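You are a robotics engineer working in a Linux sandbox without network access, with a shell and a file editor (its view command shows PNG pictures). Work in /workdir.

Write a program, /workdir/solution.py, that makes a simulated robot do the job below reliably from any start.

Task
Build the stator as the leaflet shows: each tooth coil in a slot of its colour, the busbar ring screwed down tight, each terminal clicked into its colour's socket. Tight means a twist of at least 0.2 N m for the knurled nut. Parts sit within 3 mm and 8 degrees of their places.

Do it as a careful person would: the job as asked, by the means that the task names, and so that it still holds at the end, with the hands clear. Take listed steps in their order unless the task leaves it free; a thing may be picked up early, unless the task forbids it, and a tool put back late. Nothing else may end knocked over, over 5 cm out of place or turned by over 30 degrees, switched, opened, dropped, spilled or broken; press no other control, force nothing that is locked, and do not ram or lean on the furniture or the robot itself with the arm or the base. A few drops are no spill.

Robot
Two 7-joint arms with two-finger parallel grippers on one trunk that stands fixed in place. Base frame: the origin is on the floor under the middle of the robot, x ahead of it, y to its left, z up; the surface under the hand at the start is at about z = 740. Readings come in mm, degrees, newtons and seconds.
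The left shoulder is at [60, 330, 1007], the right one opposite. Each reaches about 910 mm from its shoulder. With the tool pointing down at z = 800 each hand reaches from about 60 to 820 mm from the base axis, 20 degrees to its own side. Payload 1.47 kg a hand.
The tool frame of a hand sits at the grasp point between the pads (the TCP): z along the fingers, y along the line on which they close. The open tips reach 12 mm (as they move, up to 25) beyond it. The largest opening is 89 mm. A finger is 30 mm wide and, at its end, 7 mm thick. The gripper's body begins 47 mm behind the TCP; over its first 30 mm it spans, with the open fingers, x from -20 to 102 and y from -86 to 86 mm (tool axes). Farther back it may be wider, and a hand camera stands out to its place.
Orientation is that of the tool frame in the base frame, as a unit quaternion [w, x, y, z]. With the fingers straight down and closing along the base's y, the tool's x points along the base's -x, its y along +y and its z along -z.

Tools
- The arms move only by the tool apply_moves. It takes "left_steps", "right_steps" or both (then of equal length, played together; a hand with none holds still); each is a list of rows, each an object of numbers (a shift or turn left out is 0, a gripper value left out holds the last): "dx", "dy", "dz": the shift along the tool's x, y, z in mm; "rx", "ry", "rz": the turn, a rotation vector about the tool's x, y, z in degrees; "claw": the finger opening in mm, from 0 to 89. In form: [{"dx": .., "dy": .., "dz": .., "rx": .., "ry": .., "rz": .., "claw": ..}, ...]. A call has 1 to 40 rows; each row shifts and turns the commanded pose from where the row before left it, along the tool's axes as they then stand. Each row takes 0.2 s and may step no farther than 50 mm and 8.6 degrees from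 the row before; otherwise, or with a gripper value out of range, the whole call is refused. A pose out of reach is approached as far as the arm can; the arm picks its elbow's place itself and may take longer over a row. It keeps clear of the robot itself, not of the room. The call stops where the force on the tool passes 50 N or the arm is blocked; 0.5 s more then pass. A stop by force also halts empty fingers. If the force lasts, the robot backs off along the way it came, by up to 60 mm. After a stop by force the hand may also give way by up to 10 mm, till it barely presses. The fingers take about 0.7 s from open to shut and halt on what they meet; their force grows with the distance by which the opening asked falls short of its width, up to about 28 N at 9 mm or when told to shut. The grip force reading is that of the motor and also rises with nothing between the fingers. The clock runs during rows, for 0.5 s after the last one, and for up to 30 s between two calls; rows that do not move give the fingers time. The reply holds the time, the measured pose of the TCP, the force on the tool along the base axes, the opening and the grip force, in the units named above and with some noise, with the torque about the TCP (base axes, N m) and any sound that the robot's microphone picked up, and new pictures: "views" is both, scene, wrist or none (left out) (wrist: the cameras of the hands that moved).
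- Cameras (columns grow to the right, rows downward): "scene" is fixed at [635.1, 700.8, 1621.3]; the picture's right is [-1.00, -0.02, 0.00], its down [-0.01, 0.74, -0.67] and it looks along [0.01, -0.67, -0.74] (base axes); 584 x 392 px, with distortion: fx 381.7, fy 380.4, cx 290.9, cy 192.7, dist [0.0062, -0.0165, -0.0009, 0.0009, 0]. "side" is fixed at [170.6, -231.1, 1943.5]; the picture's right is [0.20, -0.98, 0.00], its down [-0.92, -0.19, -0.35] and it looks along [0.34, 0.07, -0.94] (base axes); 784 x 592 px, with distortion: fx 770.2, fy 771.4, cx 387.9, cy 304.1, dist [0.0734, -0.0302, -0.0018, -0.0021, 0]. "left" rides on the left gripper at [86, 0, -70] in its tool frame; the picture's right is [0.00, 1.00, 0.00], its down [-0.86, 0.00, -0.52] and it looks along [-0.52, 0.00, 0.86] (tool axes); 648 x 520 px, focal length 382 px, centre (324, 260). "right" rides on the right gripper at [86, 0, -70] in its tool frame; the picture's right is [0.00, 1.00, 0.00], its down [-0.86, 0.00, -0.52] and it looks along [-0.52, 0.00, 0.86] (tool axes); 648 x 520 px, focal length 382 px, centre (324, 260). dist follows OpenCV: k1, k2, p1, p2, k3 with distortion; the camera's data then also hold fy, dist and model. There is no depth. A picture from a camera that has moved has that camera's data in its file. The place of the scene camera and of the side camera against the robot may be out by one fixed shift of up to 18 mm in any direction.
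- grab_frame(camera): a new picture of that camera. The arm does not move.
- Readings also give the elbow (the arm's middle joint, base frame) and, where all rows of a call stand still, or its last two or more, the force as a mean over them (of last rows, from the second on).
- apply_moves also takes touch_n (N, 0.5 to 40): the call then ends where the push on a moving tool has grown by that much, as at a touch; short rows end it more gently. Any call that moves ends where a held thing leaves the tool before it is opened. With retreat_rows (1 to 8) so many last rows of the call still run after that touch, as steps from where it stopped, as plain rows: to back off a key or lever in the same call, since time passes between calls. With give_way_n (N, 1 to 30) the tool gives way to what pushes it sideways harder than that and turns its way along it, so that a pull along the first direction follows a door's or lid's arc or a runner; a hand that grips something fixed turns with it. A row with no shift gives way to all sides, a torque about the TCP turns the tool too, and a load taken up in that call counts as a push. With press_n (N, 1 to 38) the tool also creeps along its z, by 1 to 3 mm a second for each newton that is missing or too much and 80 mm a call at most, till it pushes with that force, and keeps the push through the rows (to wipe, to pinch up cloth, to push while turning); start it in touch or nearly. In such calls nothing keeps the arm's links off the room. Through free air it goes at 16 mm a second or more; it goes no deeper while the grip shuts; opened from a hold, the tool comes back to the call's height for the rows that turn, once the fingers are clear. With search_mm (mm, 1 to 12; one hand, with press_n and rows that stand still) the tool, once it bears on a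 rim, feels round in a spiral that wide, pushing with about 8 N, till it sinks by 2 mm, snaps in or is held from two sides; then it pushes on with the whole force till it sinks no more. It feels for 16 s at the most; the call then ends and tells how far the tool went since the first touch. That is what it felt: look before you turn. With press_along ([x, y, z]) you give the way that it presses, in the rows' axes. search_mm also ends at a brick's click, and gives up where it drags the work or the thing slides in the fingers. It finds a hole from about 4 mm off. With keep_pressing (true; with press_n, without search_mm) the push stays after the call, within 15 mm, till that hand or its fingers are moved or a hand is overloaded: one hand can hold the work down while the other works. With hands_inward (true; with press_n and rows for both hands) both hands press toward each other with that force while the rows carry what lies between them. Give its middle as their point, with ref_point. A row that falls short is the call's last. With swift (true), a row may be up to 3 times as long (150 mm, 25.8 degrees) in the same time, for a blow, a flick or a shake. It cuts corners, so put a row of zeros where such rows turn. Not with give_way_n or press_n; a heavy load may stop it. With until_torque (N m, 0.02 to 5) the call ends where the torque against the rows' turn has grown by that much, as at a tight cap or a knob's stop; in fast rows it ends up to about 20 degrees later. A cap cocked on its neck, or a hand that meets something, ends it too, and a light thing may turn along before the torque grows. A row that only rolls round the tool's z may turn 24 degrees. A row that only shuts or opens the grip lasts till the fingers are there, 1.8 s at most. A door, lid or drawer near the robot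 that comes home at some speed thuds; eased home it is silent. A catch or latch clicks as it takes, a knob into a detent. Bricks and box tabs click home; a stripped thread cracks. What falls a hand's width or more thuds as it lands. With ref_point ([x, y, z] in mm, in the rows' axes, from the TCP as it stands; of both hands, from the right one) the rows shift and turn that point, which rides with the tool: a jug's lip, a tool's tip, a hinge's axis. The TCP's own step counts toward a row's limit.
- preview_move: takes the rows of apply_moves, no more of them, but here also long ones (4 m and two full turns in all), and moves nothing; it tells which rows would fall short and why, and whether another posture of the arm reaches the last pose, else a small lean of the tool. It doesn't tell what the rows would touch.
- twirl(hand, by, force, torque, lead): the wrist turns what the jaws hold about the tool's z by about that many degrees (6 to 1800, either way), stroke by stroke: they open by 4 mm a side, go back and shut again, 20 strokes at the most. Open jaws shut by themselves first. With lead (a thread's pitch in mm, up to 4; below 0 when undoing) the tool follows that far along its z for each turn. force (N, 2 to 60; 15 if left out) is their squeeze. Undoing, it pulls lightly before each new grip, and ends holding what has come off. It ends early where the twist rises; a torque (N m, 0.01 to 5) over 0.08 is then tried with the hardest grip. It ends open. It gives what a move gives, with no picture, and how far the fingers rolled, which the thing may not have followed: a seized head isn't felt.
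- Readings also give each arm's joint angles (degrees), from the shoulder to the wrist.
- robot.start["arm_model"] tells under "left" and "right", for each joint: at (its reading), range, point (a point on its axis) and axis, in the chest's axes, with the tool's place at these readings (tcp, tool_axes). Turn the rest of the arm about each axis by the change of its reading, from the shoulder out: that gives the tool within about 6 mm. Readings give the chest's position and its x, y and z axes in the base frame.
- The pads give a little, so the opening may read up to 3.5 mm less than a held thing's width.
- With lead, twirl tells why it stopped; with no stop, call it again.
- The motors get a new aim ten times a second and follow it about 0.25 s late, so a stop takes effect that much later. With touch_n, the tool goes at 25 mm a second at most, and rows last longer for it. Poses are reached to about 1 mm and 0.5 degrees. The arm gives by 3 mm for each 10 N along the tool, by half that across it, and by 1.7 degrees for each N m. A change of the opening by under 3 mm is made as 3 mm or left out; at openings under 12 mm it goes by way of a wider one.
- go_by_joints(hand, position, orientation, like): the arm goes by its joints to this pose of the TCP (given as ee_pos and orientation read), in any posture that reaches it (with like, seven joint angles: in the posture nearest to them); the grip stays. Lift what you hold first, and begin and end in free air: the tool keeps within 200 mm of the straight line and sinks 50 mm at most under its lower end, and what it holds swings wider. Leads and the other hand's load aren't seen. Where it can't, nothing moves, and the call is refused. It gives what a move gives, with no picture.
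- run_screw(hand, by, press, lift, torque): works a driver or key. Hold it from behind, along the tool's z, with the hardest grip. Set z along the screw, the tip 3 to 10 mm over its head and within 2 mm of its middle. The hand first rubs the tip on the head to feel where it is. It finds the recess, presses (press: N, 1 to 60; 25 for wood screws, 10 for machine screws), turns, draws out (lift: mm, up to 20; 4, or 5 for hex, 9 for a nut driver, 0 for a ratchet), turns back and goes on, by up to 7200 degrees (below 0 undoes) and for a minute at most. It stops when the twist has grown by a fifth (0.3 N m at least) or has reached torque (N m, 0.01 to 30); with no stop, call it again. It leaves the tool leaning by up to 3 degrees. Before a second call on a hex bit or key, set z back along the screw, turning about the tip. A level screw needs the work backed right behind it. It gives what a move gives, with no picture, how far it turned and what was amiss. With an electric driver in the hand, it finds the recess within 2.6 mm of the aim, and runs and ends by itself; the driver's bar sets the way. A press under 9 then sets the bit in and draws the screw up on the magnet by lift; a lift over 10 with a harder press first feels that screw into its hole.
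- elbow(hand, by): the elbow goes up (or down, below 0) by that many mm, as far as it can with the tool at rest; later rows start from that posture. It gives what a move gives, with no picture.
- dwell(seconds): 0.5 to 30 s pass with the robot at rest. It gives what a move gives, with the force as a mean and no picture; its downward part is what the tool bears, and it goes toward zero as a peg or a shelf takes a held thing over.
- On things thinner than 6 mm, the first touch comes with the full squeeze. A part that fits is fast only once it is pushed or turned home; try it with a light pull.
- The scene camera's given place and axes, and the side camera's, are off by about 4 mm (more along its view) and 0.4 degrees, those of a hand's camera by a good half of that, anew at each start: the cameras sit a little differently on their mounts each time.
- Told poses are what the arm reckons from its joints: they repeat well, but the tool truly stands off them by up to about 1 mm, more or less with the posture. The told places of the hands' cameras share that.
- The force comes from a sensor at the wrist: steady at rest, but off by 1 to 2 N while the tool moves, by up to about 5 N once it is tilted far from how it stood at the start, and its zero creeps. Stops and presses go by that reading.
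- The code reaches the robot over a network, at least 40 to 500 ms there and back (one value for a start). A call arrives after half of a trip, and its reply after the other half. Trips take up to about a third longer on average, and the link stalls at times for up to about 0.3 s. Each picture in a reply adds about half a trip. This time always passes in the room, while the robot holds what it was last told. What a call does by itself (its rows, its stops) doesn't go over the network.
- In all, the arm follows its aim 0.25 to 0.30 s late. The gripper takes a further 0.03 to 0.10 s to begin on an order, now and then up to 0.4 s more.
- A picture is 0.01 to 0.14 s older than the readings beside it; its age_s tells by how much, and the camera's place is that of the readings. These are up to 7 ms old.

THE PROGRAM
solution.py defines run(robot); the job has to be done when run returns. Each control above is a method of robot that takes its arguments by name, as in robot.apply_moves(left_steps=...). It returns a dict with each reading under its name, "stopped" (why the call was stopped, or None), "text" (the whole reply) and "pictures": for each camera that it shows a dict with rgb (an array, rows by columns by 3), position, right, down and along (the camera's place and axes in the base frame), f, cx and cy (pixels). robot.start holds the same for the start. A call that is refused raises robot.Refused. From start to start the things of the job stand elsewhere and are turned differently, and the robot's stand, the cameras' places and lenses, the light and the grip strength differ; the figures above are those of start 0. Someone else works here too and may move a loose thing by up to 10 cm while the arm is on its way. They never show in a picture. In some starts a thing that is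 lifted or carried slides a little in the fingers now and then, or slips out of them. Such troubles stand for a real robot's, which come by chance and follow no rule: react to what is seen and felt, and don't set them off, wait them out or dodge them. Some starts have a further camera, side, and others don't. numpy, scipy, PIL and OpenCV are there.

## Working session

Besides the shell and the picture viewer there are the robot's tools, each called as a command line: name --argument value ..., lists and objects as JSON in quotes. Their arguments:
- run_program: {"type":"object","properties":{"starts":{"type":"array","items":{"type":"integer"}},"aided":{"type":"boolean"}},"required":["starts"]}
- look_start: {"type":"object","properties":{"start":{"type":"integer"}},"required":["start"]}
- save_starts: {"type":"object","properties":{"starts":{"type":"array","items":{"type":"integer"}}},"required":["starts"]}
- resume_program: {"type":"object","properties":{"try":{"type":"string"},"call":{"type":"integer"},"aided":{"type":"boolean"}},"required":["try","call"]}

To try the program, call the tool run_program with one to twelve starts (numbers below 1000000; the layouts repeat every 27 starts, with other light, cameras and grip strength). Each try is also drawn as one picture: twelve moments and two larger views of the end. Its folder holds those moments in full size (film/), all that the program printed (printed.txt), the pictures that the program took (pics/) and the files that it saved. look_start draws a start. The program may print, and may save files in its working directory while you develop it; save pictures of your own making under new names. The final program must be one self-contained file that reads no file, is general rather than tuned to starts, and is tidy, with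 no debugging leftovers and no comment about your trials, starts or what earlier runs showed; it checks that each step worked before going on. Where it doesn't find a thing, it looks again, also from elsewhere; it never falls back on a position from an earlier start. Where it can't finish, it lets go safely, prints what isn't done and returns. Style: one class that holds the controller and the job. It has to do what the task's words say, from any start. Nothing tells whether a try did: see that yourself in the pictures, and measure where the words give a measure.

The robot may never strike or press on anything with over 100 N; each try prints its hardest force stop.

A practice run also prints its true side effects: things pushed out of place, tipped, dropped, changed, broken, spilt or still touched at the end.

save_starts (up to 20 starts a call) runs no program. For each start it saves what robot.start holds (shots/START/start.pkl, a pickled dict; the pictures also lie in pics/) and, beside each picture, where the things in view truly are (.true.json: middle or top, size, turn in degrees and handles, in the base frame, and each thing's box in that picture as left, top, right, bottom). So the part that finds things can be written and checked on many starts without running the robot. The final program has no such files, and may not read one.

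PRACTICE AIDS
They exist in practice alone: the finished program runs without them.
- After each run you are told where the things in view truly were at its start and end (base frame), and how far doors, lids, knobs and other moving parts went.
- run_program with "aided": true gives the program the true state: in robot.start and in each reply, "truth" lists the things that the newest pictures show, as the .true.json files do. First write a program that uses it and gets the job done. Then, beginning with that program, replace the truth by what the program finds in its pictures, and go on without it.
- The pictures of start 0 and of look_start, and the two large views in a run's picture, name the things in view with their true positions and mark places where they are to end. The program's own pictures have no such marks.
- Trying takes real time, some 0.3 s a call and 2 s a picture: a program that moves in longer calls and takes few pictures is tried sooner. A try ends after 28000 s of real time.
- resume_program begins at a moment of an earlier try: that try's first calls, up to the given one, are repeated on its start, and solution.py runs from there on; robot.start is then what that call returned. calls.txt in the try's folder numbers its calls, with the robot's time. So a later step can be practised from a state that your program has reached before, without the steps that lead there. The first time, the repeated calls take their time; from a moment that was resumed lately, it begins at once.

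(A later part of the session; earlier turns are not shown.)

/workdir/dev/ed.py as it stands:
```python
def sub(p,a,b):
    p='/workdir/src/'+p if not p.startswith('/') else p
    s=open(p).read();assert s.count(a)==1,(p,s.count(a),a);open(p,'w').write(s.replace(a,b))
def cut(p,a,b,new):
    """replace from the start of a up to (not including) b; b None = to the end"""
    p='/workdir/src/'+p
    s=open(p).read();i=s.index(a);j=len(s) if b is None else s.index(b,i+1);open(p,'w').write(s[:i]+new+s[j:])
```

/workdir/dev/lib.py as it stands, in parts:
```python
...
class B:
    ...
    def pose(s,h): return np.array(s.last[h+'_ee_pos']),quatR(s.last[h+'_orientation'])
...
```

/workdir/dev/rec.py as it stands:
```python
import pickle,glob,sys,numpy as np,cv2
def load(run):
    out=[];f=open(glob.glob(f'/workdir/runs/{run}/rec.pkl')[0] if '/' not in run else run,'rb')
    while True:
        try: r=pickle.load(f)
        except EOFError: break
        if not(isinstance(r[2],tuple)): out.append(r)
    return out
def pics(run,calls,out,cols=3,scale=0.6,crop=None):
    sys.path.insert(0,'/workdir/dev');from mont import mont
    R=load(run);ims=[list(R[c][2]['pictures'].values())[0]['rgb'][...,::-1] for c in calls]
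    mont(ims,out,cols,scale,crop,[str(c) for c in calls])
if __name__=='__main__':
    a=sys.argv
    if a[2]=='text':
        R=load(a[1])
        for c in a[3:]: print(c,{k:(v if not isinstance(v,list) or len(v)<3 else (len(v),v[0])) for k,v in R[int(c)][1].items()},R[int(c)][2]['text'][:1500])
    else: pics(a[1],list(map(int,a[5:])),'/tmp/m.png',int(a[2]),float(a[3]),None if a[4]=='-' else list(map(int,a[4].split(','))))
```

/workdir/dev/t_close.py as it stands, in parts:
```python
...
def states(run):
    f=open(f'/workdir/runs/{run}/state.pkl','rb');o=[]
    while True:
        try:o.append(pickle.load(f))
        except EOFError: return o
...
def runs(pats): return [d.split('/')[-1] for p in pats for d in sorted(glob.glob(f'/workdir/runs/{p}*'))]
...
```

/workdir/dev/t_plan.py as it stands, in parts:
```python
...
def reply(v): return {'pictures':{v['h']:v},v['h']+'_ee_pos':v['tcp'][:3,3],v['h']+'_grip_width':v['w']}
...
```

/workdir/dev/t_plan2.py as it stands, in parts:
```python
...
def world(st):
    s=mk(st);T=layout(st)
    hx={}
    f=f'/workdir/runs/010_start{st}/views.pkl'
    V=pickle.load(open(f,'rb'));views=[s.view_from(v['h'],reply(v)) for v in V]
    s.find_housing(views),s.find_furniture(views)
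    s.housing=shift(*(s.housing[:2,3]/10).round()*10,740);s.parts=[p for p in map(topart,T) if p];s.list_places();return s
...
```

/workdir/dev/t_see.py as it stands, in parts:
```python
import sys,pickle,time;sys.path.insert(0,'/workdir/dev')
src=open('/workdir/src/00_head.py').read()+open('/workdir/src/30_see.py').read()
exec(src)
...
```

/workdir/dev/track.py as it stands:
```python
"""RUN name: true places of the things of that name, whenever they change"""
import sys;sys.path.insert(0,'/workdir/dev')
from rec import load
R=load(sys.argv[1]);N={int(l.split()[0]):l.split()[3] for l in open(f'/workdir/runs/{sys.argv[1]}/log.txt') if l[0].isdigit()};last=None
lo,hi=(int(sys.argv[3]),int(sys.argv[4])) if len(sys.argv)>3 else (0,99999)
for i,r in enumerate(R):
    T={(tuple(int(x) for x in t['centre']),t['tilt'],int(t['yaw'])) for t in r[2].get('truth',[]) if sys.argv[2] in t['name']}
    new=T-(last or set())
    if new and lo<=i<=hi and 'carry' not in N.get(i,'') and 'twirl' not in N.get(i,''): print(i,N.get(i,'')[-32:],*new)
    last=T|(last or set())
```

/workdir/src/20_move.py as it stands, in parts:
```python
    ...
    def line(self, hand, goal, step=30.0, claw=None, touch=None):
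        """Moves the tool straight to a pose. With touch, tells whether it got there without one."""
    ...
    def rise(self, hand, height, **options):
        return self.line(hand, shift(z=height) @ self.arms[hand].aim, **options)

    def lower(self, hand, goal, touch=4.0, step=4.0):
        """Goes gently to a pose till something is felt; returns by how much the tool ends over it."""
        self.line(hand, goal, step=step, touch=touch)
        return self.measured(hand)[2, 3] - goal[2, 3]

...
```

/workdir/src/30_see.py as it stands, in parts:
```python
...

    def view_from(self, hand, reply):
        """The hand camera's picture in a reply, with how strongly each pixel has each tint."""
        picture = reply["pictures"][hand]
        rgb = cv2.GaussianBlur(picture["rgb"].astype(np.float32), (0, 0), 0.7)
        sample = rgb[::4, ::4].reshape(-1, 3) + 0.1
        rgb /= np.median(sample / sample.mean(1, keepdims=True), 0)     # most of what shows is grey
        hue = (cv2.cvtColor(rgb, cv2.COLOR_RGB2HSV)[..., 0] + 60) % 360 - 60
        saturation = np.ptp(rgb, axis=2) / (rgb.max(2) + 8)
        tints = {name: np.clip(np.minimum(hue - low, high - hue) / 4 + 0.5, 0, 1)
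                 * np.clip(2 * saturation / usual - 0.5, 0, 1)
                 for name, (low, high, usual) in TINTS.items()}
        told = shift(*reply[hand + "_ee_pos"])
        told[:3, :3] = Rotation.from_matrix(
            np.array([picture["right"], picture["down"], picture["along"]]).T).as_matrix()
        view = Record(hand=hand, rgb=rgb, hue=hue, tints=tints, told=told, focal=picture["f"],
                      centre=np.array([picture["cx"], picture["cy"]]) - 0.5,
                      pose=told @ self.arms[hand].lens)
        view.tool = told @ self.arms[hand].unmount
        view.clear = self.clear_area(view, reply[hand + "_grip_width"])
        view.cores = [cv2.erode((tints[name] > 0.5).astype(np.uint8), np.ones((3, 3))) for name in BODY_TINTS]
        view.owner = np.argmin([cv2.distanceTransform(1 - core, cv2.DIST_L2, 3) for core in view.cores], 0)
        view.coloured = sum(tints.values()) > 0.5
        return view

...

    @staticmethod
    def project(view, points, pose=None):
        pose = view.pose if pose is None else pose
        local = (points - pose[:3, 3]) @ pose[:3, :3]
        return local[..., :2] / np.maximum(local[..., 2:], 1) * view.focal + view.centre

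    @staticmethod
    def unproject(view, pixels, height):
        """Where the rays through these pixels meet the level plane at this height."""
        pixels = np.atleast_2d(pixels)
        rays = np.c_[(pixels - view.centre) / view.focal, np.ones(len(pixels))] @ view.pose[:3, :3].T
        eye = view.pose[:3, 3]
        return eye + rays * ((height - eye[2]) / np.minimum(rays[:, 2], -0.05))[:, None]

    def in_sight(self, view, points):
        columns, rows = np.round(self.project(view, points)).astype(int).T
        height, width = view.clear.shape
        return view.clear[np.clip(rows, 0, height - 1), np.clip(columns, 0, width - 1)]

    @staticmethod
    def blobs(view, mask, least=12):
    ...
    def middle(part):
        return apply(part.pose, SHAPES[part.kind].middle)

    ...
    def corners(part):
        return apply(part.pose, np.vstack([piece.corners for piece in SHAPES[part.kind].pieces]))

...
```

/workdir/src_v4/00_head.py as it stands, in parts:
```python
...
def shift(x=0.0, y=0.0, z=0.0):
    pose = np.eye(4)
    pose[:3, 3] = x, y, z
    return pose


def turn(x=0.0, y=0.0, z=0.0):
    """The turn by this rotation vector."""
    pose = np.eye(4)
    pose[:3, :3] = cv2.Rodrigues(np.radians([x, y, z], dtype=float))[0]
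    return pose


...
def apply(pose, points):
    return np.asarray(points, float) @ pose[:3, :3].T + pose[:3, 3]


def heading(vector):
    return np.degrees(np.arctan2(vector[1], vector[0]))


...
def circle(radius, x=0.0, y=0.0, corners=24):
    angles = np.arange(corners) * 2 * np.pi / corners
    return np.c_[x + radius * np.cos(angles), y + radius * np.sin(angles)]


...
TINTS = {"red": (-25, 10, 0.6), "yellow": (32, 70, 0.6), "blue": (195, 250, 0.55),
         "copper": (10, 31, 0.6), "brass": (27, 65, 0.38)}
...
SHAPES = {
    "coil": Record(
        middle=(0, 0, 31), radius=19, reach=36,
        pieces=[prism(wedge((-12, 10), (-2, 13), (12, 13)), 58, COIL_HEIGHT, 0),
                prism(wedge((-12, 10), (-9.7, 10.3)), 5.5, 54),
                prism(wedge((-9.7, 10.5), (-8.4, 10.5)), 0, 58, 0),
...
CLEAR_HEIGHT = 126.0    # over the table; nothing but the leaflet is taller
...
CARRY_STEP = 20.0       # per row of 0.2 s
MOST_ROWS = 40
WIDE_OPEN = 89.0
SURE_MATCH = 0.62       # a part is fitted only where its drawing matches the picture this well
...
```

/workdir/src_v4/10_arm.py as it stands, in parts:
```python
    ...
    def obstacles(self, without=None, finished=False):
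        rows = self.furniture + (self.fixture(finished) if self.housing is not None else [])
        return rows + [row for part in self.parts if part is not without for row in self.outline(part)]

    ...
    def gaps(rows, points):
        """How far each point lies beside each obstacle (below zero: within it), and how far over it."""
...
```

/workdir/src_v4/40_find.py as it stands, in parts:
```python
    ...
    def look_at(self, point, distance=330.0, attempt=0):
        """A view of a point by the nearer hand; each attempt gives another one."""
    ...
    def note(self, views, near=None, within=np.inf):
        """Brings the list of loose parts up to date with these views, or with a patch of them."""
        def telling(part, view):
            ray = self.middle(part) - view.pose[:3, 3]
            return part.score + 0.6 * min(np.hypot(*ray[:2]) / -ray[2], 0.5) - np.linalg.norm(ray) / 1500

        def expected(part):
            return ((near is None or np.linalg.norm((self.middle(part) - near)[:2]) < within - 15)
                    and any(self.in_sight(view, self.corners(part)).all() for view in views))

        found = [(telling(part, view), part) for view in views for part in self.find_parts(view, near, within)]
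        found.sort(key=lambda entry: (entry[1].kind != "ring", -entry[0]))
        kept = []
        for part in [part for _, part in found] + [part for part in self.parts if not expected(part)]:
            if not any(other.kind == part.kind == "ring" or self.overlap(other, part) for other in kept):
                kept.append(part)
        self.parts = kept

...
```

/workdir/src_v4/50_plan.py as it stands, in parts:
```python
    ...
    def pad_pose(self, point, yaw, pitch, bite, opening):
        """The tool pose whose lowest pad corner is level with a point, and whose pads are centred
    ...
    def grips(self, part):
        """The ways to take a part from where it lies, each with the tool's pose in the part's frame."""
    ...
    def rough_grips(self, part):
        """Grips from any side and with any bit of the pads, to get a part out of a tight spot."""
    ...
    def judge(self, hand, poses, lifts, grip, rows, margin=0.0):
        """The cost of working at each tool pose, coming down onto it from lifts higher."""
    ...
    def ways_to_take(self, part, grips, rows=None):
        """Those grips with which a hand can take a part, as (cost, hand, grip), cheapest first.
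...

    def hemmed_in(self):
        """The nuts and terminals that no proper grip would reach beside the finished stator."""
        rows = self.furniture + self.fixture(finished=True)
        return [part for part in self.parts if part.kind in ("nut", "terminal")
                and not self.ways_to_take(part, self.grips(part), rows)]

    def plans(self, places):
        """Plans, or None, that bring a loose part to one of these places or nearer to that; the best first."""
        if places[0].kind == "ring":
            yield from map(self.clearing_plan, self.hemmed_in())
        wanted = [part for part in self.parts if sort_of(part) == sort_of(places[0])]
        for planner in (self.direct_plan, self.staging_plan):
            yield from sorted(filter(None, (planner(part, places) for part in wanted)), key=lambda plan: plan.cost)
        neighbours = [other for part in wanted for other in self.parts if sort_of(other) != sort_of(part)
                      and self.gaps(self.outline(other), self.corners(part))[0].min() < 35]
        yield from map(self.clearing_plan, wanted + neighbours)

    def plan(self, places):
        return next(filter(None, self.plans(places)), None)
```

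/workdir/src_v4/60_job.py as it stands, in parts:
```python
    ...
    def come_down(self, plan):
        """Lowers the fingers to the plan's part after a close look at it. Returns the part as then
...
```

View /tmp/m.png

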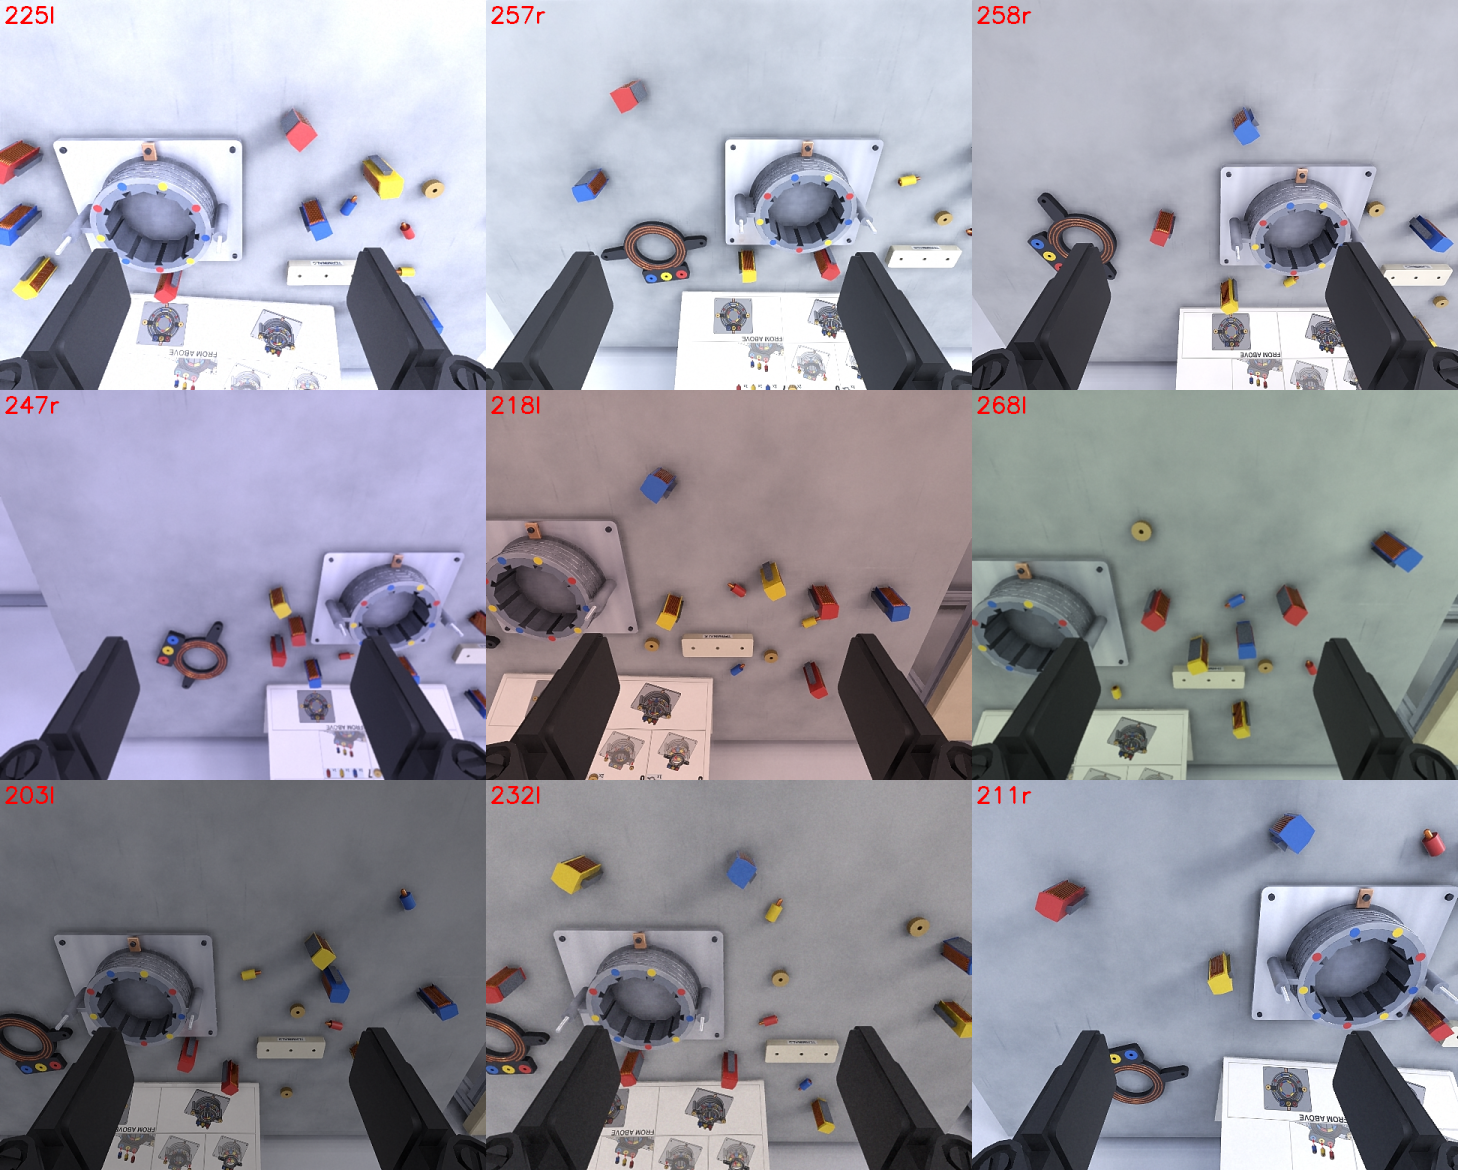

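```bash
cd /workdir && cat > /tmp/e.py <<'EOF'
import sys;sys.path.insert(0,'/workdir/dev')
from ed import *
cut('30_see.py','    def view_from(self, hand, reply):','        told = shift(*reply','''    @staticmethod
    def balanced(picture):
        """A picture without its grain and colour cast, given that most of what it shows is grey; and
        the same with each overexposed channel raised to the brightest, so that glare has no tint."""
        raw = cv2.GaussianBlur(picture["rgb"].astype(np.float32), (0, 0), 0.7)
        sample = raw[::4, ::4].reshape(-1, 3) + 0.1
        sample = sample[(sample.max(1) > 60) & (sample.max(1) < 245)]
        rgb = raw / np.median(sample / sample.mean(1, keepdims=True), 0)
        return rgb, np.where(raw > 251, rgb.max(2, keepdims=True), rgb)

    def view_from(self, hand, reply):
        """The hand camera's picture in a reply, with how strongly each pixel has each tint."""
        picture = reply["pictures"][hand]
        rgb, mended = self.balanced(picture)
        hue = (cv2.cvtColor(mended, cv2.COLOR_RGB2HSV)[..., 0] + 60) % 360 - 60
        saturation = np.ptp(mended, axis=2) / (mended.max(2) + 8)
        tints = {name: np.clip(np.minimum(hue - low, high - hue) / 4 + 0.5, 0, 1)
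                 * np.clip(2 * saturation / usual - 0.5, 0, 1)
                 for name, (low, high, usual) in TINTS.items()}
''')
sub('40_find.py','''        def telling(part, view):
            ray = self.middle(part) - view.pose[:3, 3]
            return part.score + 0.6 * min(np.hypot(*ray[:2]) / -ray[2], 0.5) - np.linalg.norm(ray) / 1500
''','''        def telling(part, view):
            """A match tells more for a larger part, at some slant, and from near by."""
            ray = self.middle(part) - view.pose[:3, 3]
            return (part.score + SHAPES[part.kind].reach / 160 + 0.6 * min(np.hypot(*ray[:2]) / -ray[2], 0.5)
                    - np.linalg.norm(ray) / 1500)
''')
sub('40_find.py','''        found.sort(key=lambda entry: (entry[1].kind != "ring", -entry[0]))''','''        found.sort(key=lambda entry: -entry[0])''')
EOF
python3 /tmp/e.py; python3 dev/track.py 026_start101 "red terminal" 400 460 | cut -c1-120; grep -n "look_from>snap" runs/026_start101/log.txt | sed -n '21,27p' | cut -c1-130; python3 dev/rec.py 026_start101 2 1 - $(grep "look_from>snap" runs/026_start101/log.txt | awk '$1>421{print $1}' | head -1) $(grep "look_from>snap" runs/026_start101/log.txt | awk '$1>421{print $1}' | sed -n 5p)
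```

```text
402 move_part>pick>set_claw ((790, 338, 748), 90, 70)
403 move_part>pick>rise>line ((791, 338, 760), 90, 72)
405 move_part>set_down>lower>line ((615, 249, 762), 90, 159)
406 move_part>set_down>lower>line ((615, 249, 748), 90, 160)
407 ve_part>set_down>let_go>set_claw ((613, 250, 748), 90, 150)
419 pick>set_claw ((612, 251, 748), 90, 151)
420 pick>rise>line ((613, 251, 760), 90, 151)
422 put_back>rise_clear>rise>line ((810, 66, 747), 90, 179)
222:203 t=413 L survey>look_from>snap n=1 p=[666.6, 447.9, 1103.4] F=[-0.4, 0.3, -0.6] w=88.7  
224:205 t=417 L survey>look_from>snap n=1 p=[446.8, 447.7, 1102.8] F=[-0.1, 0.3, -0.8] w=88.7  
226:207 t=420 L survey>look_from>snap n=1 p=[446.5, 148.0, 1103.1] F=[0.1, 0.4, -0.6] w=88.7  
228:209 t=423 L survey>look_from>snap n=1 p=[666.2, 147.8, 1104.0] F=[0.2, 0.2, -0.7] w=88.7  
232:213 t=429 R survey>look_from>snap n=1 p=[662.0, -450.3, 1103.8] F=[-0.2, -0.1, -1.0] w=88.7  
234:215 t=433 R survey>look_from>snap n=1 p=[441.8, -450.8, 1104.5] F=[-0.2, -0.3, -1.0] w=88.7  
236:217 t=436 R survey>look_from>snap n=1 p=[442.1, -150.4, 1104.7] F=[-0.1, -0.5, -1.0] w=88.7  
```

View /tmp/m.png

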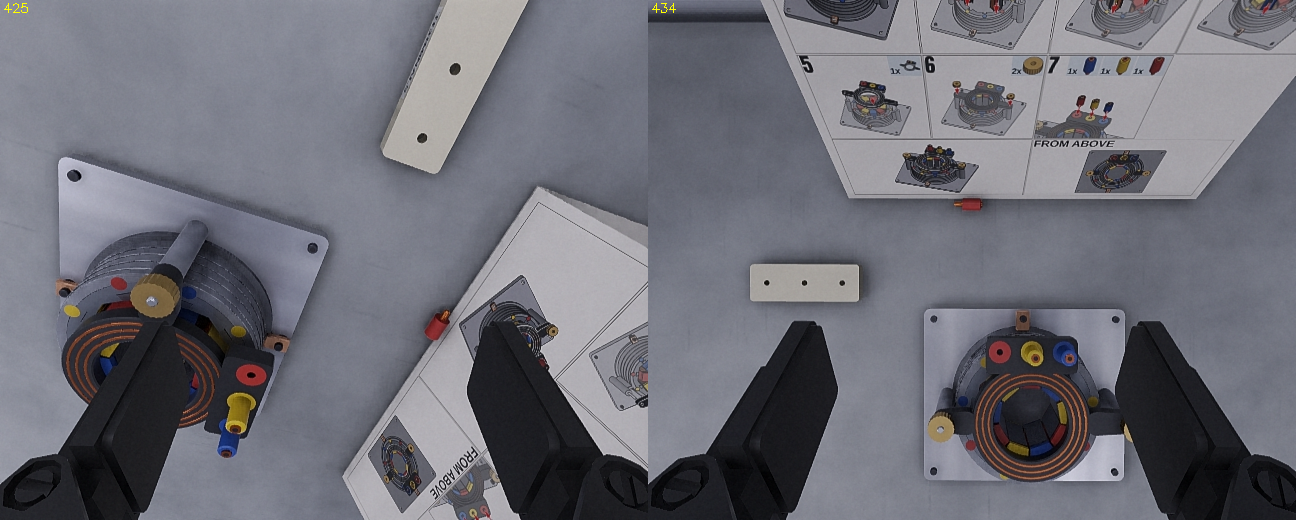

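```bash
cd /workdir && grep -n -i "slide\|drag" src_v*/*.py | cut -c1-140 | head -20; cat dev/t_tight.py | head -40; cat dev/t_why.py | head -30
```

```text
src_v1/50_plan.py:72:        """The tool pose at which a part is let go. A coil slides down the last of its slot alone,
src_v2/00_head.py:133:DRAG_DEPTH = 3.0        # past the first touch; the arm's give makes that a push of about 4 N
src_v2/50_plan.py:92:        """The tool pose at which a part is let go. A coil slides down the last of its slot alone,
src_v2/50_plan.py:181:    def dragging_plan(self, part):
src_v2/50_plan.py:191:        slides = [length * turn(z=heading(part.pose[:3, 2]) * rolls + way)[:3, 0]
src_v2/50_plan.py:193:        slides.sort(key=lambda slide: np.linalg.norm(slide) + rolls * 5 * np.linalg.norm(np.cross(slide, part.pose[:3,
src_v2/50_plan.py:194:        for slide in slides if ways else ():
src_v2/50_plan.py:195:            path = np.linspace(0, 1, 9)[:, None] * slide
src_v2/50_plan.py:197:            end = Record(kind=part.kind, pose=shift(*slide) @ part.pose, level=part.level)
src_v2/50_plan.py:203:                    return Record(action=self.drag_part, part=part, hand=hand, grip=grip, slide=slide)
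src_v2/50_plan.py:216:                                                 map(self.dragging_plan, wanted))), None)
src_v2/60_job.py:92:    def drag_part(self, plan):
src_v2/60_job.py:97:        self.rise(hand, -DRAG_DEPTH)
src_v2/60_job.py:98:        self.line(hand, shift(*plan.slide) @ self.arms[hand].aim, step=5.0, touch=15)
src_v2/60_job.py:100:        self.search(self.middle(part) + plan.slide, 0)
src_v3/50_plan.py:97:        """The tool pose at which a part is let go. A coil slides down the last of its slot alone,
src_v4/30_see.py:185:        size, slide = np.round(np.array(window.shown.shape[:2]) * scale).astype(int), int(0.9 * reach * scale)
src_v4/30_see.py:186:        shown, weight = (np.pad(resized(layers, size), [(slide, slide)] * 2 + [(0, 0)])
src_v4/30_see.py:198:                moved = self.unproject(view, pixel + (np.array(offset) - slide) / scale, point[2])[0]
src_v4/50_plan.py:108:        """The tool pose at which a part is let go. A coil slides down the last of its slot alone,
"""coverage of the grips for parts that lie against the plate, on it, or by the leaflet"""
exec(open("/workdir/dev/t_plan2.py").read().split("\nif __name__")[0])
def scatter(s,kind,where,rng):
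    for _ in range(5000):
        rest=SHAPES[kind].rests[{'coil':rng.integers(1,5),'terminal':0,'nut':int(rng.random()<0.25),'ring':0}[kind]]
        xy=s.housing[:2,3]+rng.uniform(-170,170,2) if where!='leaf' else s.housing[:2,3]+rng.uniform((150,-150),(330,150))
        yaw=rng.uniform(0,360)
        level=740.+10*(where=='plate')
        p=Record(kind=kind,colour={'nut':None,'ring':None}.get(kind,'blue'),pose=shift(*xy,level)@turn(z=yaw)@rest,level=level,score=1)
        C=s.corners(p);rows=s.fixture()
        g=s.gaps(rows[:1],C)[0].min()+2; other=s.gaps(rows[1:],C);other=np.maximum(*other).min()
        leaf=np.maximum(*s.gaps(s.furniture,C)).min()+2
        if where=='edge' and 0<g<4 and other>0 and leaf>0:
            if kind=='terminal' and rng.random()<0.9 and np.sort(s.gaps(rows[:1],C[48:96])[0].ravel()).reshape(-1)[0]+2>4: continue
            if kind=='terminal' and 8<yaw%90<82 and rng.random()<0.9: continue
            return p
        if where=='plate' and s.plate_gap(s.middle(p))<-4 and other>-1: return p
        if where=='leaf' and 0<leaf<4 and g>0: return p
if __name__=='__main__':
  rng=np.random.default_rng(1);W=[world(st) for st in (1,2,3,4,7,8,12,13,19,21,22,25)];N=int(sys.argv[1])
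  for kind in sys.argv[2].split(','):
    for where in sys.argv[3].split(','):
      ok=0;bad=[];t0=time.time();n=0
      for s in W:
        s.parts=[]
        for p in s.places: p.filled={'coil':False,'nut':p.kind in('coil','ring'),'terminal':p.kind!='terminal' or p.colour!='red'}[kind]
        for _ in range(N):
            p=scatter(s,kind,where,rng)
            if p is None: continue
            n+=1;s.parts=[p]
            if s.ways_to_take(p,s.grips(p)) or s.ways_to_take(p,s.rough_grips(p)): ok+=1
            else: bad.append((*(s.middle(p)-s.housing[:3,3])[:2].round().astype(int).tolist(),round(heading(p.pose[:3,2]))%180))
      print(kind,where,ok,'/',n,round(time.time()-t0),'s',bad[:14])
exec(open('/workdir/dev/t_tight.py').read().split("\nif __name__")[0])
rng=np.random.default_rng(1);W=[world(st) for st in (1,2,3,4,7,8,12,13,19,21,22,25)];N=int(sys.argv[1])
for kind in sys.argv[2].split(','):
  for where in sys.argv[3].split(','):
    shown=0
    for s in W:
        s.parts=[]
        for p in s.places: p.filled={'coil':False,'nut':p.kind in('coil','ring'),'terminal':p.kind!='terminal' or p.colour!='red'}[kind]
        for _ in range(N):
            p=scatter(s,kind,where,rng);s.parts=[p]
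            G=s.grips(p)+s.rough_grips(p)
            if s.ways_to_take(p,G) or shown>6: continue
            shown+=1;rows=s.obstacles(without=p);best=[]
            P=np.array([p.pose@g.pose for g in G]);H=P.copy();H[:,2,3]+=CLEAR_HEIGHT
            reach=np.any([np.isfinite(s.inverse(h,P)[1])&np.isfinite(s.inverse(h,H)[1]) for h in HANDS],0)
            for g,pose,r in zip(G,P,reach):
                B=s.hand_balls(g.width,g.opening);c=apply(pose,B[:,:3]);a,b=s.gaps(rows,c)
                room=np.where((a>0)&(b>0),np.hypot(a,b),np.maximum(a,b))-B[:,3:];i,j=np.unravel_index(room.argmin(),room.shape)
                best.append((round(room.min(),1),bool(r),round(heading(pose[:3,0])),round(pitch_of(pose)),B[i].round().astype(int).tolist(),int(j)-len(s.furniture)))
            best.sort(reverse=True)
            print(kind,where,s.housing[:2,3],(s.middle(p)-s.housing[:3,3])[:2].round(),round(heading(p.pose[:3,2])),'any',[float(best[0][0]),*best[0][1:4]],'reach',[[float(b[0]),*b[2:]] for b in best if b[1]][:2])
```

```bash
cd /workdir && sed -n '165,218p' src_v2/50_plan.py; sed -n '90,102p' src_v2/60_job.py; python3 dev/t_tight.py 4 terminal,nut,coil edge,plate,leaf 2>&1 | cut -c1-330
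```

```text
        """A plan to set a part down so that a new grip can fit it, or None."""
        rest = SHAPES[part.kind].rests[0]
        model = Record(kind=part.kind, pose=shift(z=self.table) @ rest, level=self.table)
        sequels = [(grip.cost + self.best_seat(hand, grip, places)[0], hand, grip) for hand in HANDS
                   for grip in [grip for grip in self.grips(model) if grip.fits][:10]]
        sequels = sorted((way for way in sequels if np.isfinite(way[0])), key=lambda way: way[0])[:6]
        ways = [way for way in self.ways_to_take(part, self.grips(part)) if (rest @ way[2].pose)[2, 2] < -0.55]
        return self.moving_plan(part, ways, rest, sequels)

    def clearing_plan(self, part):
        """A plan to move a part as it lies to a roomy spot, or None."""
        grips = self.grips(part)
        sequels = [(0, hand, grip) for hand in HANDS for grip in sorted(grips, key=lambda grip: grip.cost)[:2]]
        ways = self.ways_to_take(part, grips + self.rough_grips(part))
        return self.moving_plan(part, ways, shift(z=-part.level) @ part.pose, sequels)

    def dragging_plan(self, part):
        """A plan to draw a part along under the shut fingertips, to where a grip reaches it; or None."""
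        corners, rows = self.corners(part), self.obstacles(without=part)
        top = apply(part.pose, (0, 48, RING_HEIGHT)) if part.kind == "ring" else np.r_[
            self.middle(part)[:2], corners[:, 2].max()]
        touches = [Record(pose=np.linalg.inv(part.pose) @ self.pad_pose(top, yaw, pitch, 1.0, 0),
                          width=0, opening=0, cost=abs(pitch) / 30)
                   for yaw in range(0, 360, 20) for pitch in (0, 20, -20, 35, -35, 50)]
        ways, walls = self.ways_to_take(part, touches)[:12], [row for row in rows if row[6] > part.level + 3]
        rolls = part.kind in ("nut", "terminal") and not self.is_round(part.kind, part.pose)
        slides = [length * turn(z=heading(part.pose[:3, 2]) * rolls + way)[:3, 0]
                  for length in (40, 75, 110, 150) for way in range(0, 360, 20)]
        slides.sort(key=lambda slide: np.linalg.norm(slide) + rolls * 5 * np.linalg.norm(np.cross(slide, part.pose[:3, 2])))
        for slide in slides if ways else ():
            path = np.linspace(0, 1, 9)[:, None] * slide
            room = self.gaps(walls, corners + path[:, None])[0].min((1, 2))
            end = Record(kind=part.kind, pose=shift(*slide) @ part.pose, level=part.level)
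            if room.min() < min(room[0], 0) - 1.5 or not self.ways_to_take(end, self.grips(end), part, 3.0):
                continue
            for _, hand, grip in ways:
                poses = np.array([shift(*step) @ part.pose @ grip.pose for step in path])
                if np.isfinite(self.judge(hand, poses, CARRY_HEIGHT, grip, rows)).all():
                    return Record(action=self.drag_part, part=part, hand=hand, grip=grip, slide=slide)
        return None

    def plan(self, places):
        """How to bring a loose part to one of these places, or else nearer to that; or None."""
        wanted = [part for part in self.parts if sort_of(part) == sort_of(places[0])]
        for planner in (self.direct_plan, self.staging_plan):
            plans = [plan for part in wanted for plan in [planner(part, places)] if plan]
            if plans:
                return min(plans, key=lambda plan: plan.cost)
        neighbours = [other for part in wanted for other in self.parts if sort_of(other) != sort_of(part)
                      and self.gaps(self.outline(other), self.corners(part))[0].min() < 35]
        return next(filter(None, itertools.chain(map(self.clearing_plan, wanted + neighbours),
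                                                 map(self.dragging_plan, wanted))), None)

                                 level=self.table, score=1.0))

    def drag_part(self, plan):
        hand = plan.hand
        part, _ = self.come_down(plan)
        if not self.reply["stopped"]:
            self.lower(hand, shift(z=-8) @ self.arms[hand].aim, touch=2.0, step=2.0)
        self.rise(hand, -DRAG_DEPTH)
        self.line(hand, shift(*plan.slide) @ self.arms[hand].aim, step=5.0, touch=15)
        self.rise(hand, 15, step=3.0)
        self.search(self.middle(part) + plan.slide, 0)

    def put_back(self):
terminal edge 43 / 48 18 s [(113, -56, 86), (114, -28, 96), (122, -52, 176), (114, 30, 95), (120, 41, 132)]
terminal plate 47 / 48 10 s [(-38, 85, 37)]
terminal leaf 38 / 48 14 s [(221, 31, 165), (225, 65, 105), (227, 135, 73), (223, 60, 98), (235, -131, 86), (229, 134, 111), (233, 37, 87), (232, -74, 118), (197, 3, 54), (230, 63, 93)]
nut edge 48 / 48 14 s []
nut plate 48 / 48 18 s []
nut leaf 41 / 48 16 s [(219, 24, 0), (210, 51, 0), (212, 27, 177), (285, -142, 0), (198, 21, 0), (228, -51, 0), (229, -101, 0)]
coil edge 48 / 48 31 s []
coil plate 48 / 48 23 s []
coil leaf 48 / 48 15 s []
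```

```bash
cd /workdir && cat > /tmp/e.py <<'EOF'
import sys;sys.path.insert(0,'/workdir/dev')
from ed import *
sub('50_plan.py','''    def hemmed_in(self):''','''    def pushing_plan(self, part):
        """A plan to push a part with the shut fingertips to where a grip reaches it, or None."""
        rows, start = self.obstacles(without=part), np.r_[self.middle(part)[:2], part.level + 2]
        walls, shares = [row for row in rows if row[6] > part.level + 3], np.linspace(0, 1, 7)[:, None]
        for length in (50, 100, 150):
            options = []
            for way in np.c_[circle(1), np.zeros(24)]:
                room = self.gaps(walls, self.corners(part) + (shares * length * way)[:, None])[0].min((1, 2))
                pushes = [Record(pose=np.linalg.inv(part.pose) @ self.pad_pose(start - back * way, yaw, pitch, 1, 0),
                                 width=0, opening=0, cost=back / 10 + pitch / 30 - min(room[-1], 30) / 10)
                          for back in SHAPES[part.kind].reach + np.array([9, 18, 30])
                          for yaw in range(0, 360, 20) for pitch in (0, 20, 35, 50, 60)]
                ways = self.ways_to_take(part, pushes, self.obstacles()) if room.min() > min(room[0], 0) - 1 else []
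                options += [(cost, hand, push, way * length + start - (part.pose @ push.pose)[:3, 3], way)
                            for cost, hand, push in ways[:4]]
        return None

    def hemmed_in(self):''')
EOF
echo skip
```

```text
skip
```

```bash
cd /workdir && cat > /tmp/e.py <<'EOF'
import sys;sys.path.insert(0,'/workdir/dev')
from ed import *
sub('50_plan.py','''    def hemmed_in(self):''','''    def pushes(self, part, way):
        """Poses of the shut fingertips on the bench just behind a part that is to go this way."""
        behind = self.corners(part) - self.middle(part)
        frame = shift(*self.middle(part)[:2], part.level + 2) @ turn(z=heading(way)) @ shift((behind @ way).min())
        return [Record(pose=np.linalg.inv(part.pose) @ self.pad_pose(apply(frame, (-back, aside, 0)), yaw, pitch, 1, 0),
                       width=0, opening=0, cost=back / 20 + abs(aside) / 4 + pitch / 60)
                for back, aside, yaw, pitch in itertools.product(
                    (14, 24), (0, 4, -4, 8, -8), range(0, 360, 20), (0, 20, 35, 48, 60))]

    def pushing_plan(self, part):
        """A plan to push a part along or off what hems it in, to where a grip reaches it; or None."""
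        rows = self.obstacles(without=part)
        walls = [row for row in rows if row[6] > part.level + 3]
        along = np.degrees(walls[self.gaps(walls, self.middle(part))[0].argmin()][2])
        for length, yaw in itertools.product((70, 130, 190, 250), range(0, 360, 30)):
            way = turn(z=along + yaw)[:3, 0]
            path = np.linspace(0, length, 9)[:, None] * way
            room = self.gaps(walls, self.corners(part) + path[:, None])[0].min((1, 2))
            end = Record(kind=part.kind, pose=shift(*way * (length - 25)) @ part.pose, level=part.level)
            if room.min() < min(room[0], 0) - 1 or not self.ways_to_take(end, self.grips(end), rows):
                continue
            for _, hand, push in self.ways_to_take(part, self.pushes(part, way), self.obstacles())[:30]:
                poses = np.array([shift(*step) @ part.pose @ push.pose for step in path])
                if np.isfinite(self.judge(hand, poses, CLEAR_HEIGHT, push, rows)).all():
                    return Record(action=self.push_part, cost=length, part=part, hand=hand, grip=push, slide=path[-1])
        return None

    def hemmed_in(self):''')
sub('50_plan.py','''        yield from map(self.clearing_plan, wanted + neighbours)
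''','''        yield from map(self.clearing_plan, wanted + neighbours)
        yield from (self.pushing_plan(part) for part in wanted if part.kind != "ring")
''')
sub('60_job.py','''    def put_back(self):''','''    def push_part(self, plan):
        part, _ = self.come_down(plan)
        if self.reply["stopped"]:
            self.rise(plan.hand, 1.0)
        self.line(plan.hand, shift(*plan.slide) @ self.arms[plan.hand].aim, step=5.0, touch=8)
        self.note([self.look_at(self.middle(part) + plan.slide / 2)])

    def put_back(self):''')
EOF
python3 /tmp/e.py && cat > dev/t_push.py <<'EOF'
exec(open('/workdir/dev/t_tight.py').read().split("\nif __name__")[0])
rng=np.random.default_rng(1);W=[world(st) for st in (1,2,3,4,7,8,12,13)]
for kind,where in (('terminal','foot'),('terminal','edge'),('nut','foot')):
  out=Counter();bad=[];t0=time.time()
  for s in W:
    for p in s.places: p.filled={'nut':p.kind in('coil','ring'),'terminal':p.kind!='terminal' or p.colour!='red'}[kind]
    f=[r for r in s.furniture if r[3]>95 and r[6]<s.table+6][0];F=shift(f[0],f[1],s.table)@turn(z=np.degrees(f[2]))@shift(-f[3])
    for y in np.arange(-120,121,60)+rng.uniform(-30,30):
        base=F@shift(-5.5 if kind=='terminal' else -11,y) if where=='foot' else s.housing@shift(111.5,y*0.7)
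        rest=SHAPES[kind].rests[0];rest=shift(*-apply(rest,SHAPES[kind].middle)[:2])@rest
        p=Record(kind=kind,colour={'nut':None}.get(kind,'red'),pose=base@turn(z=rng.choice([90,-90]))@rest,level=740.,score=1);s.parts=[p]
        if s.ways_to_take(p,s.grips(p)+s.rough_grips(p)): out['grip']+=1;continue
        pl=s.pushing_plan(p)
        if pl: out[f'push{pl.cost}']+=1
        else: bad.append((*s.housing[:2,3].astype(int).tolist(),round(y)))
  print(kind,where,dict(out),bad,round(time.time()-t0))
EOF
python3 dev/t_push.py 2>&1 | tail -5 | cut -c1-500
```

```text
terminal foot {'push190': 13, 'push250': 12, 'grip': 2} [(590, -100, 1), (590, -100, 61), (580, -100, -11), (580, 100, -5), (580, 100, -58), (580, 100, 2), (580, -90, -12), (580, -90, 48), (580, -90, 108), (580, 0, -18), (580, 50, -13), (630, -50, 13), (630, -50, 73)] 143
terminal edge {'grip': 15, 'push130': 4, 'push70': 2} [(590, -100, -20), (590, -100, 100), (580, -100, -53), (580, -100, 7), (580, 100, -35), (580, 100, 25), (580, 100, -26), (580, 100, 34), (580, -90, -54), (580, -90, 6), (580, -90, 66), (580, 0, -59), (580, 0, 1), (580, 0, 61), (580, 50, -41), (580, 50, 19), (630, -50, -42), (630, -50, 18), (630, -50, 78)] 152
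nut foot {'grip': 29, 'push250': 6, 'push190': 2, 'push130': 1} [(590, -100, 21), (630, -50, 45)] 53
```

```bash
cd /workdir && python3 - <<'EOF' 2>&1 | cut -c1-250
exec(open('/workdir/dev/t_close.py').read().split("\nif __name__")[0])
import re
for run in runs(['026']):
    st=states(run)[0]['d'];f=[r for r in st['furniture'] if r[3]>95][0];print(run,st['housing'][:2,3].round(1),'foot',round(f[0]-f[3],1),'y',round(f[1]),'yaw',round(np.degrees(f[2]),1),'half',round(f[4]))
print([t['name'] for t in load('026_start101')[0][2]['truth']])
for run in runs(['020','021','024','025','026']):
    L=open(f'runs/{run}/log.txt').read().split('\n');rec=None
    for i,l in enumerate(L):
        if l.startswith('PRINT Trouble: the terminal slipped'):
            rec=rec or load(run);n=int([x for x in L[:i] if x[:1].isdigit()][-1].split()[0]);col=re.findall(r"PLAN \('terminal', '(\w+)'|\(\('terminal', '(\w+)'",' '.join(x for x in L[:i] if x.startswith('DBG PLAN')))[-1];col=col[0] or col[1]
            hand='left' if [x for x in L[:i] if x[:1].isdigit()][-1].split()[2]=='L' else 'right';H=states(run)[0]['d']['housing'][:3,3]
            T=[t for r in rec[n+4:n+30] for t in r[2].get('truth',[]) if t['name']==col+' terminal'][:1]
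            print(run,n,(rec[n][2][hand+'_ee_pos']-H).round(),'->',T and ((T[0]['centre']-H).round(),T[0]['yaw'],T[0]['tilt']))
EOF
python3 dev/rec.py 026_start101 1 3 330,150,648,420 425
```

```text
026_start100 [579.6 -99.9] foot 825.0 y -7 yaw 0.5 half 222
026_start101 [5.806e+02 3.000e-01] foot 818.7 y 2 yaw 0.0 half 222
026_start102 [579.9 100.3] foot 822.4 y 71 yaw -0.5 half 180
026_start103 [580.7  50.9] foot 793.5 y 84 yaw -5.0 half 217
026_start104 [580.4   0.9] foot 801.2 y 84 yaw -2.5 half 216
026_start105 [580.5 -99.7] foot 820.0 y -61 yaw 2.0 half 217
026_start106 [630.1 -99.8] foot 872.1 y -89 yaw 1.0 half 216
026_start107 [579.5 201.1] foot 817.5 y 193 yaw -1.0 half 216
026_start108 [580.  -99.6] foot 822.5 y -90 yaw -0.5 half 216
026_start109 [581.3 -98.8] foot 816.2 y -98 yaw 0.0 half 216
['red tooth coil', 'yellow tooth coil', 'blue tooth coil', 'red tooth coil', 'yellow tooth coil', 'blue tooth coil', 'red tooth coil', 'yellow tooth coil', 'blue tooth coil', 'busbar ring', 'knurled nut', 'knurled nut', 'red terminal', 'yellow termin
020_start58 409 [-206.  328.  155.] -> (array([-223.,  403.,    8.]), -173.0, 90)
020_start75 244 [  15. -165.  154.] -> (array([-151., -347.,    9.]), -135.0, 90)
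020_start77 408 [177. 137. 152.] -> (array([176., 141.,   9.]), -170.0, 90)
020_start78 762 [ 16. 214. 132.] -> (array([ 52., 143.,   8.]), 18.0, 90)
024_start15 422 [ -8. 249.  47.] -> (array([-21., 271.,   8.]), -25.0, 90)
024_start15 436 [ 17. 100. 170.] -> (array([-44., 206.,   8.]), 20.0, 90)
025_start81 503 [ 11. 398.  53.] -> (array([ 13., 402.,   9.]), -1.0, 90)
025_start81 523 [ 17. 362.  56.] -> (array([ 11., 339.,   9.]), -14.0, 90)
025_start84 405 [-31. 157.  57.] -> (array([ -5., 133.,   7.]), -97.0, 90)
025_start85 351 [ 86.  59. 140.] -> (array([178., 174.,   8.]), -47.0, 90)
025_start86 389 [ 19.  53. 158.] -> (array([ 4., -0., 22.]), 40.0, 90)
026_start101 421 [106.  92. 127.] -> (array([229.,  66.,   8.]), 179.0, 90)
026_start105 368 [ 59. 127.  60.] -> (array([ 32., 181.,   9.]), 122.0, 90)
026_start107 580 [ -0. 234.  54.] -> (array([-15., 260.,   8.]), -171.0, 90)
```

View /tmp/m.png

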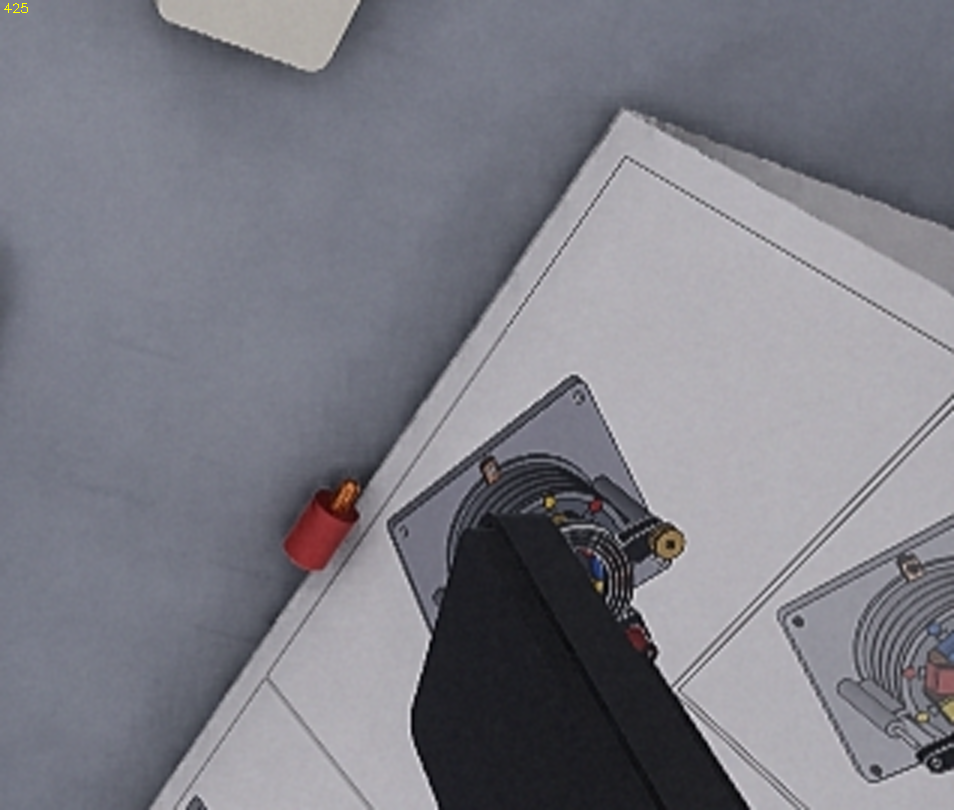

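```bash
cd /workdir && cat > /tmp/e.py <<'EOF'
import sys;sys.path.insert(0,'/workdir/dev')
from ed import *
cut('50_plan.py','    def pushes(self, part, way):','    def hemmed_in(self):','''    def rakes(self, part, way):
        """Poses of the open hand with one pad just over the back of a part that is to go this way."""
        corners, found = self.corners(part), []
        back = np.r_[self.middle(part)[:2], corners[:, 2].max() + 1.5] + way * ((corners - self.middle(part)) @ way).min()
        for side, skew, pitch, (inward, aside) in itertools.product(
                (1, -1), range(-60, 61, 10), (0, 20, 35, 45, 52, 60), itertools.product((0, 2.5), (0, 7, -7))):
            point = back + apply(turn(z=heading(way)), (inward, aside, 0))
            pose = self.pad_pose(point, heading(way) + 90 * side + skew, pitch, 1, RAKE_WIDTH) @ shift(y=side * RAKE_WIDTH / 2)
            found.append(Record(pose=np.linalg.inv(part.pose) @ pose, width=RAKE_WIDTH, opening=RAKE_WIDTH,
                                cost=abs(skew) / 40 + inward / 2 + abs(aside) / 10))
        return found

    def raking_plan(self, part):
        """A plan to draw a part off what hems it in with one finger, or None."""
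        rows = self.obstacles(without=part)
        walls = [row for row in rows if row[6] > part.level + 3]
        slides = sorted(np.c_[circle(RAKE_LENGTH, corners=12), np.zeros(12)],
                        key=lambda slide: -self.gaps(walls, self.corners(part) + slide)[0].min())
        for slide in slides[:3]:
            for cost, hand, rake in self.ways_to_take(part, self.rakes(part, slide / RAKE_LENGTH)):
                if np.isfinite(self.judge(hand, (shift(*slide) @ part.pose @ rake.pose)[None], CLEAR_HEIGHT, rake, rows)[0]):
                    return Record(action=self.rake_part, cost=cost, part=part, hand=hand, grip=rake, slide=slide)
        return None

''')
sub('50_plan.py','''        yield from (self.pushing_plan(part) for part in wanted if part.kind != "ring")
''','''        yield from (self.raking_plan(part) for part in wanted if part.kind != "ring")
''')
cut('60_job.py','    def push_part(self, plan):','    def put_back(self):','''    def rake_part(self, plan):
        hand, arm = plan.hand, self.arms[plan.hand]
        part, _ = self.come_down(plan)
        if not self.reply["stopped"]:
            self.lower(hand, shift(z=-7) @ arm.aim, touch=3.0, step=2.0)
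        self.line(hand, shift(*plan.slide) @ arm.aim, step=4.0, touch=10)
        self.note([self.look_at(self.middle(part) + plan.slide)])

''')
sub('00_head.py','MOST_ROWS = 40\n','RAKE_WIDTH, RAKE_LENGTH = 36.0, 30.0\nMOST_ROWS = 40\n')
sub('/workdir/dev/t_push.py',"pl=s.pushing_plan(p)","pl=s.raking_plan(p)")
sub('/workdir/dev/t_push.py',"out[f'push{pl.cost}']+=1","out['rake']+=1")
sub('/workdir/dev/t_push.py',"-5.5 if","-7.5 if")
EOF
python3 /tmp/e.py && python3 dev/t_push.py 2>&1 | tail -5 | cut -c1-600
```

```text
terminal foot {'rake': 37, 'grip': 3} [] 25
terminal edge {'grip': 15, 'rake': 17} [(590, -100, -20), (580, -100, 7), (580, 100, 25), (580, 100, -26), (580, -90, 6), (580, 0, 1), (580, 50, 19), (630, -50, 18)] 37
nut foot {'grip': 29, 'rake': 11} [] 20
```

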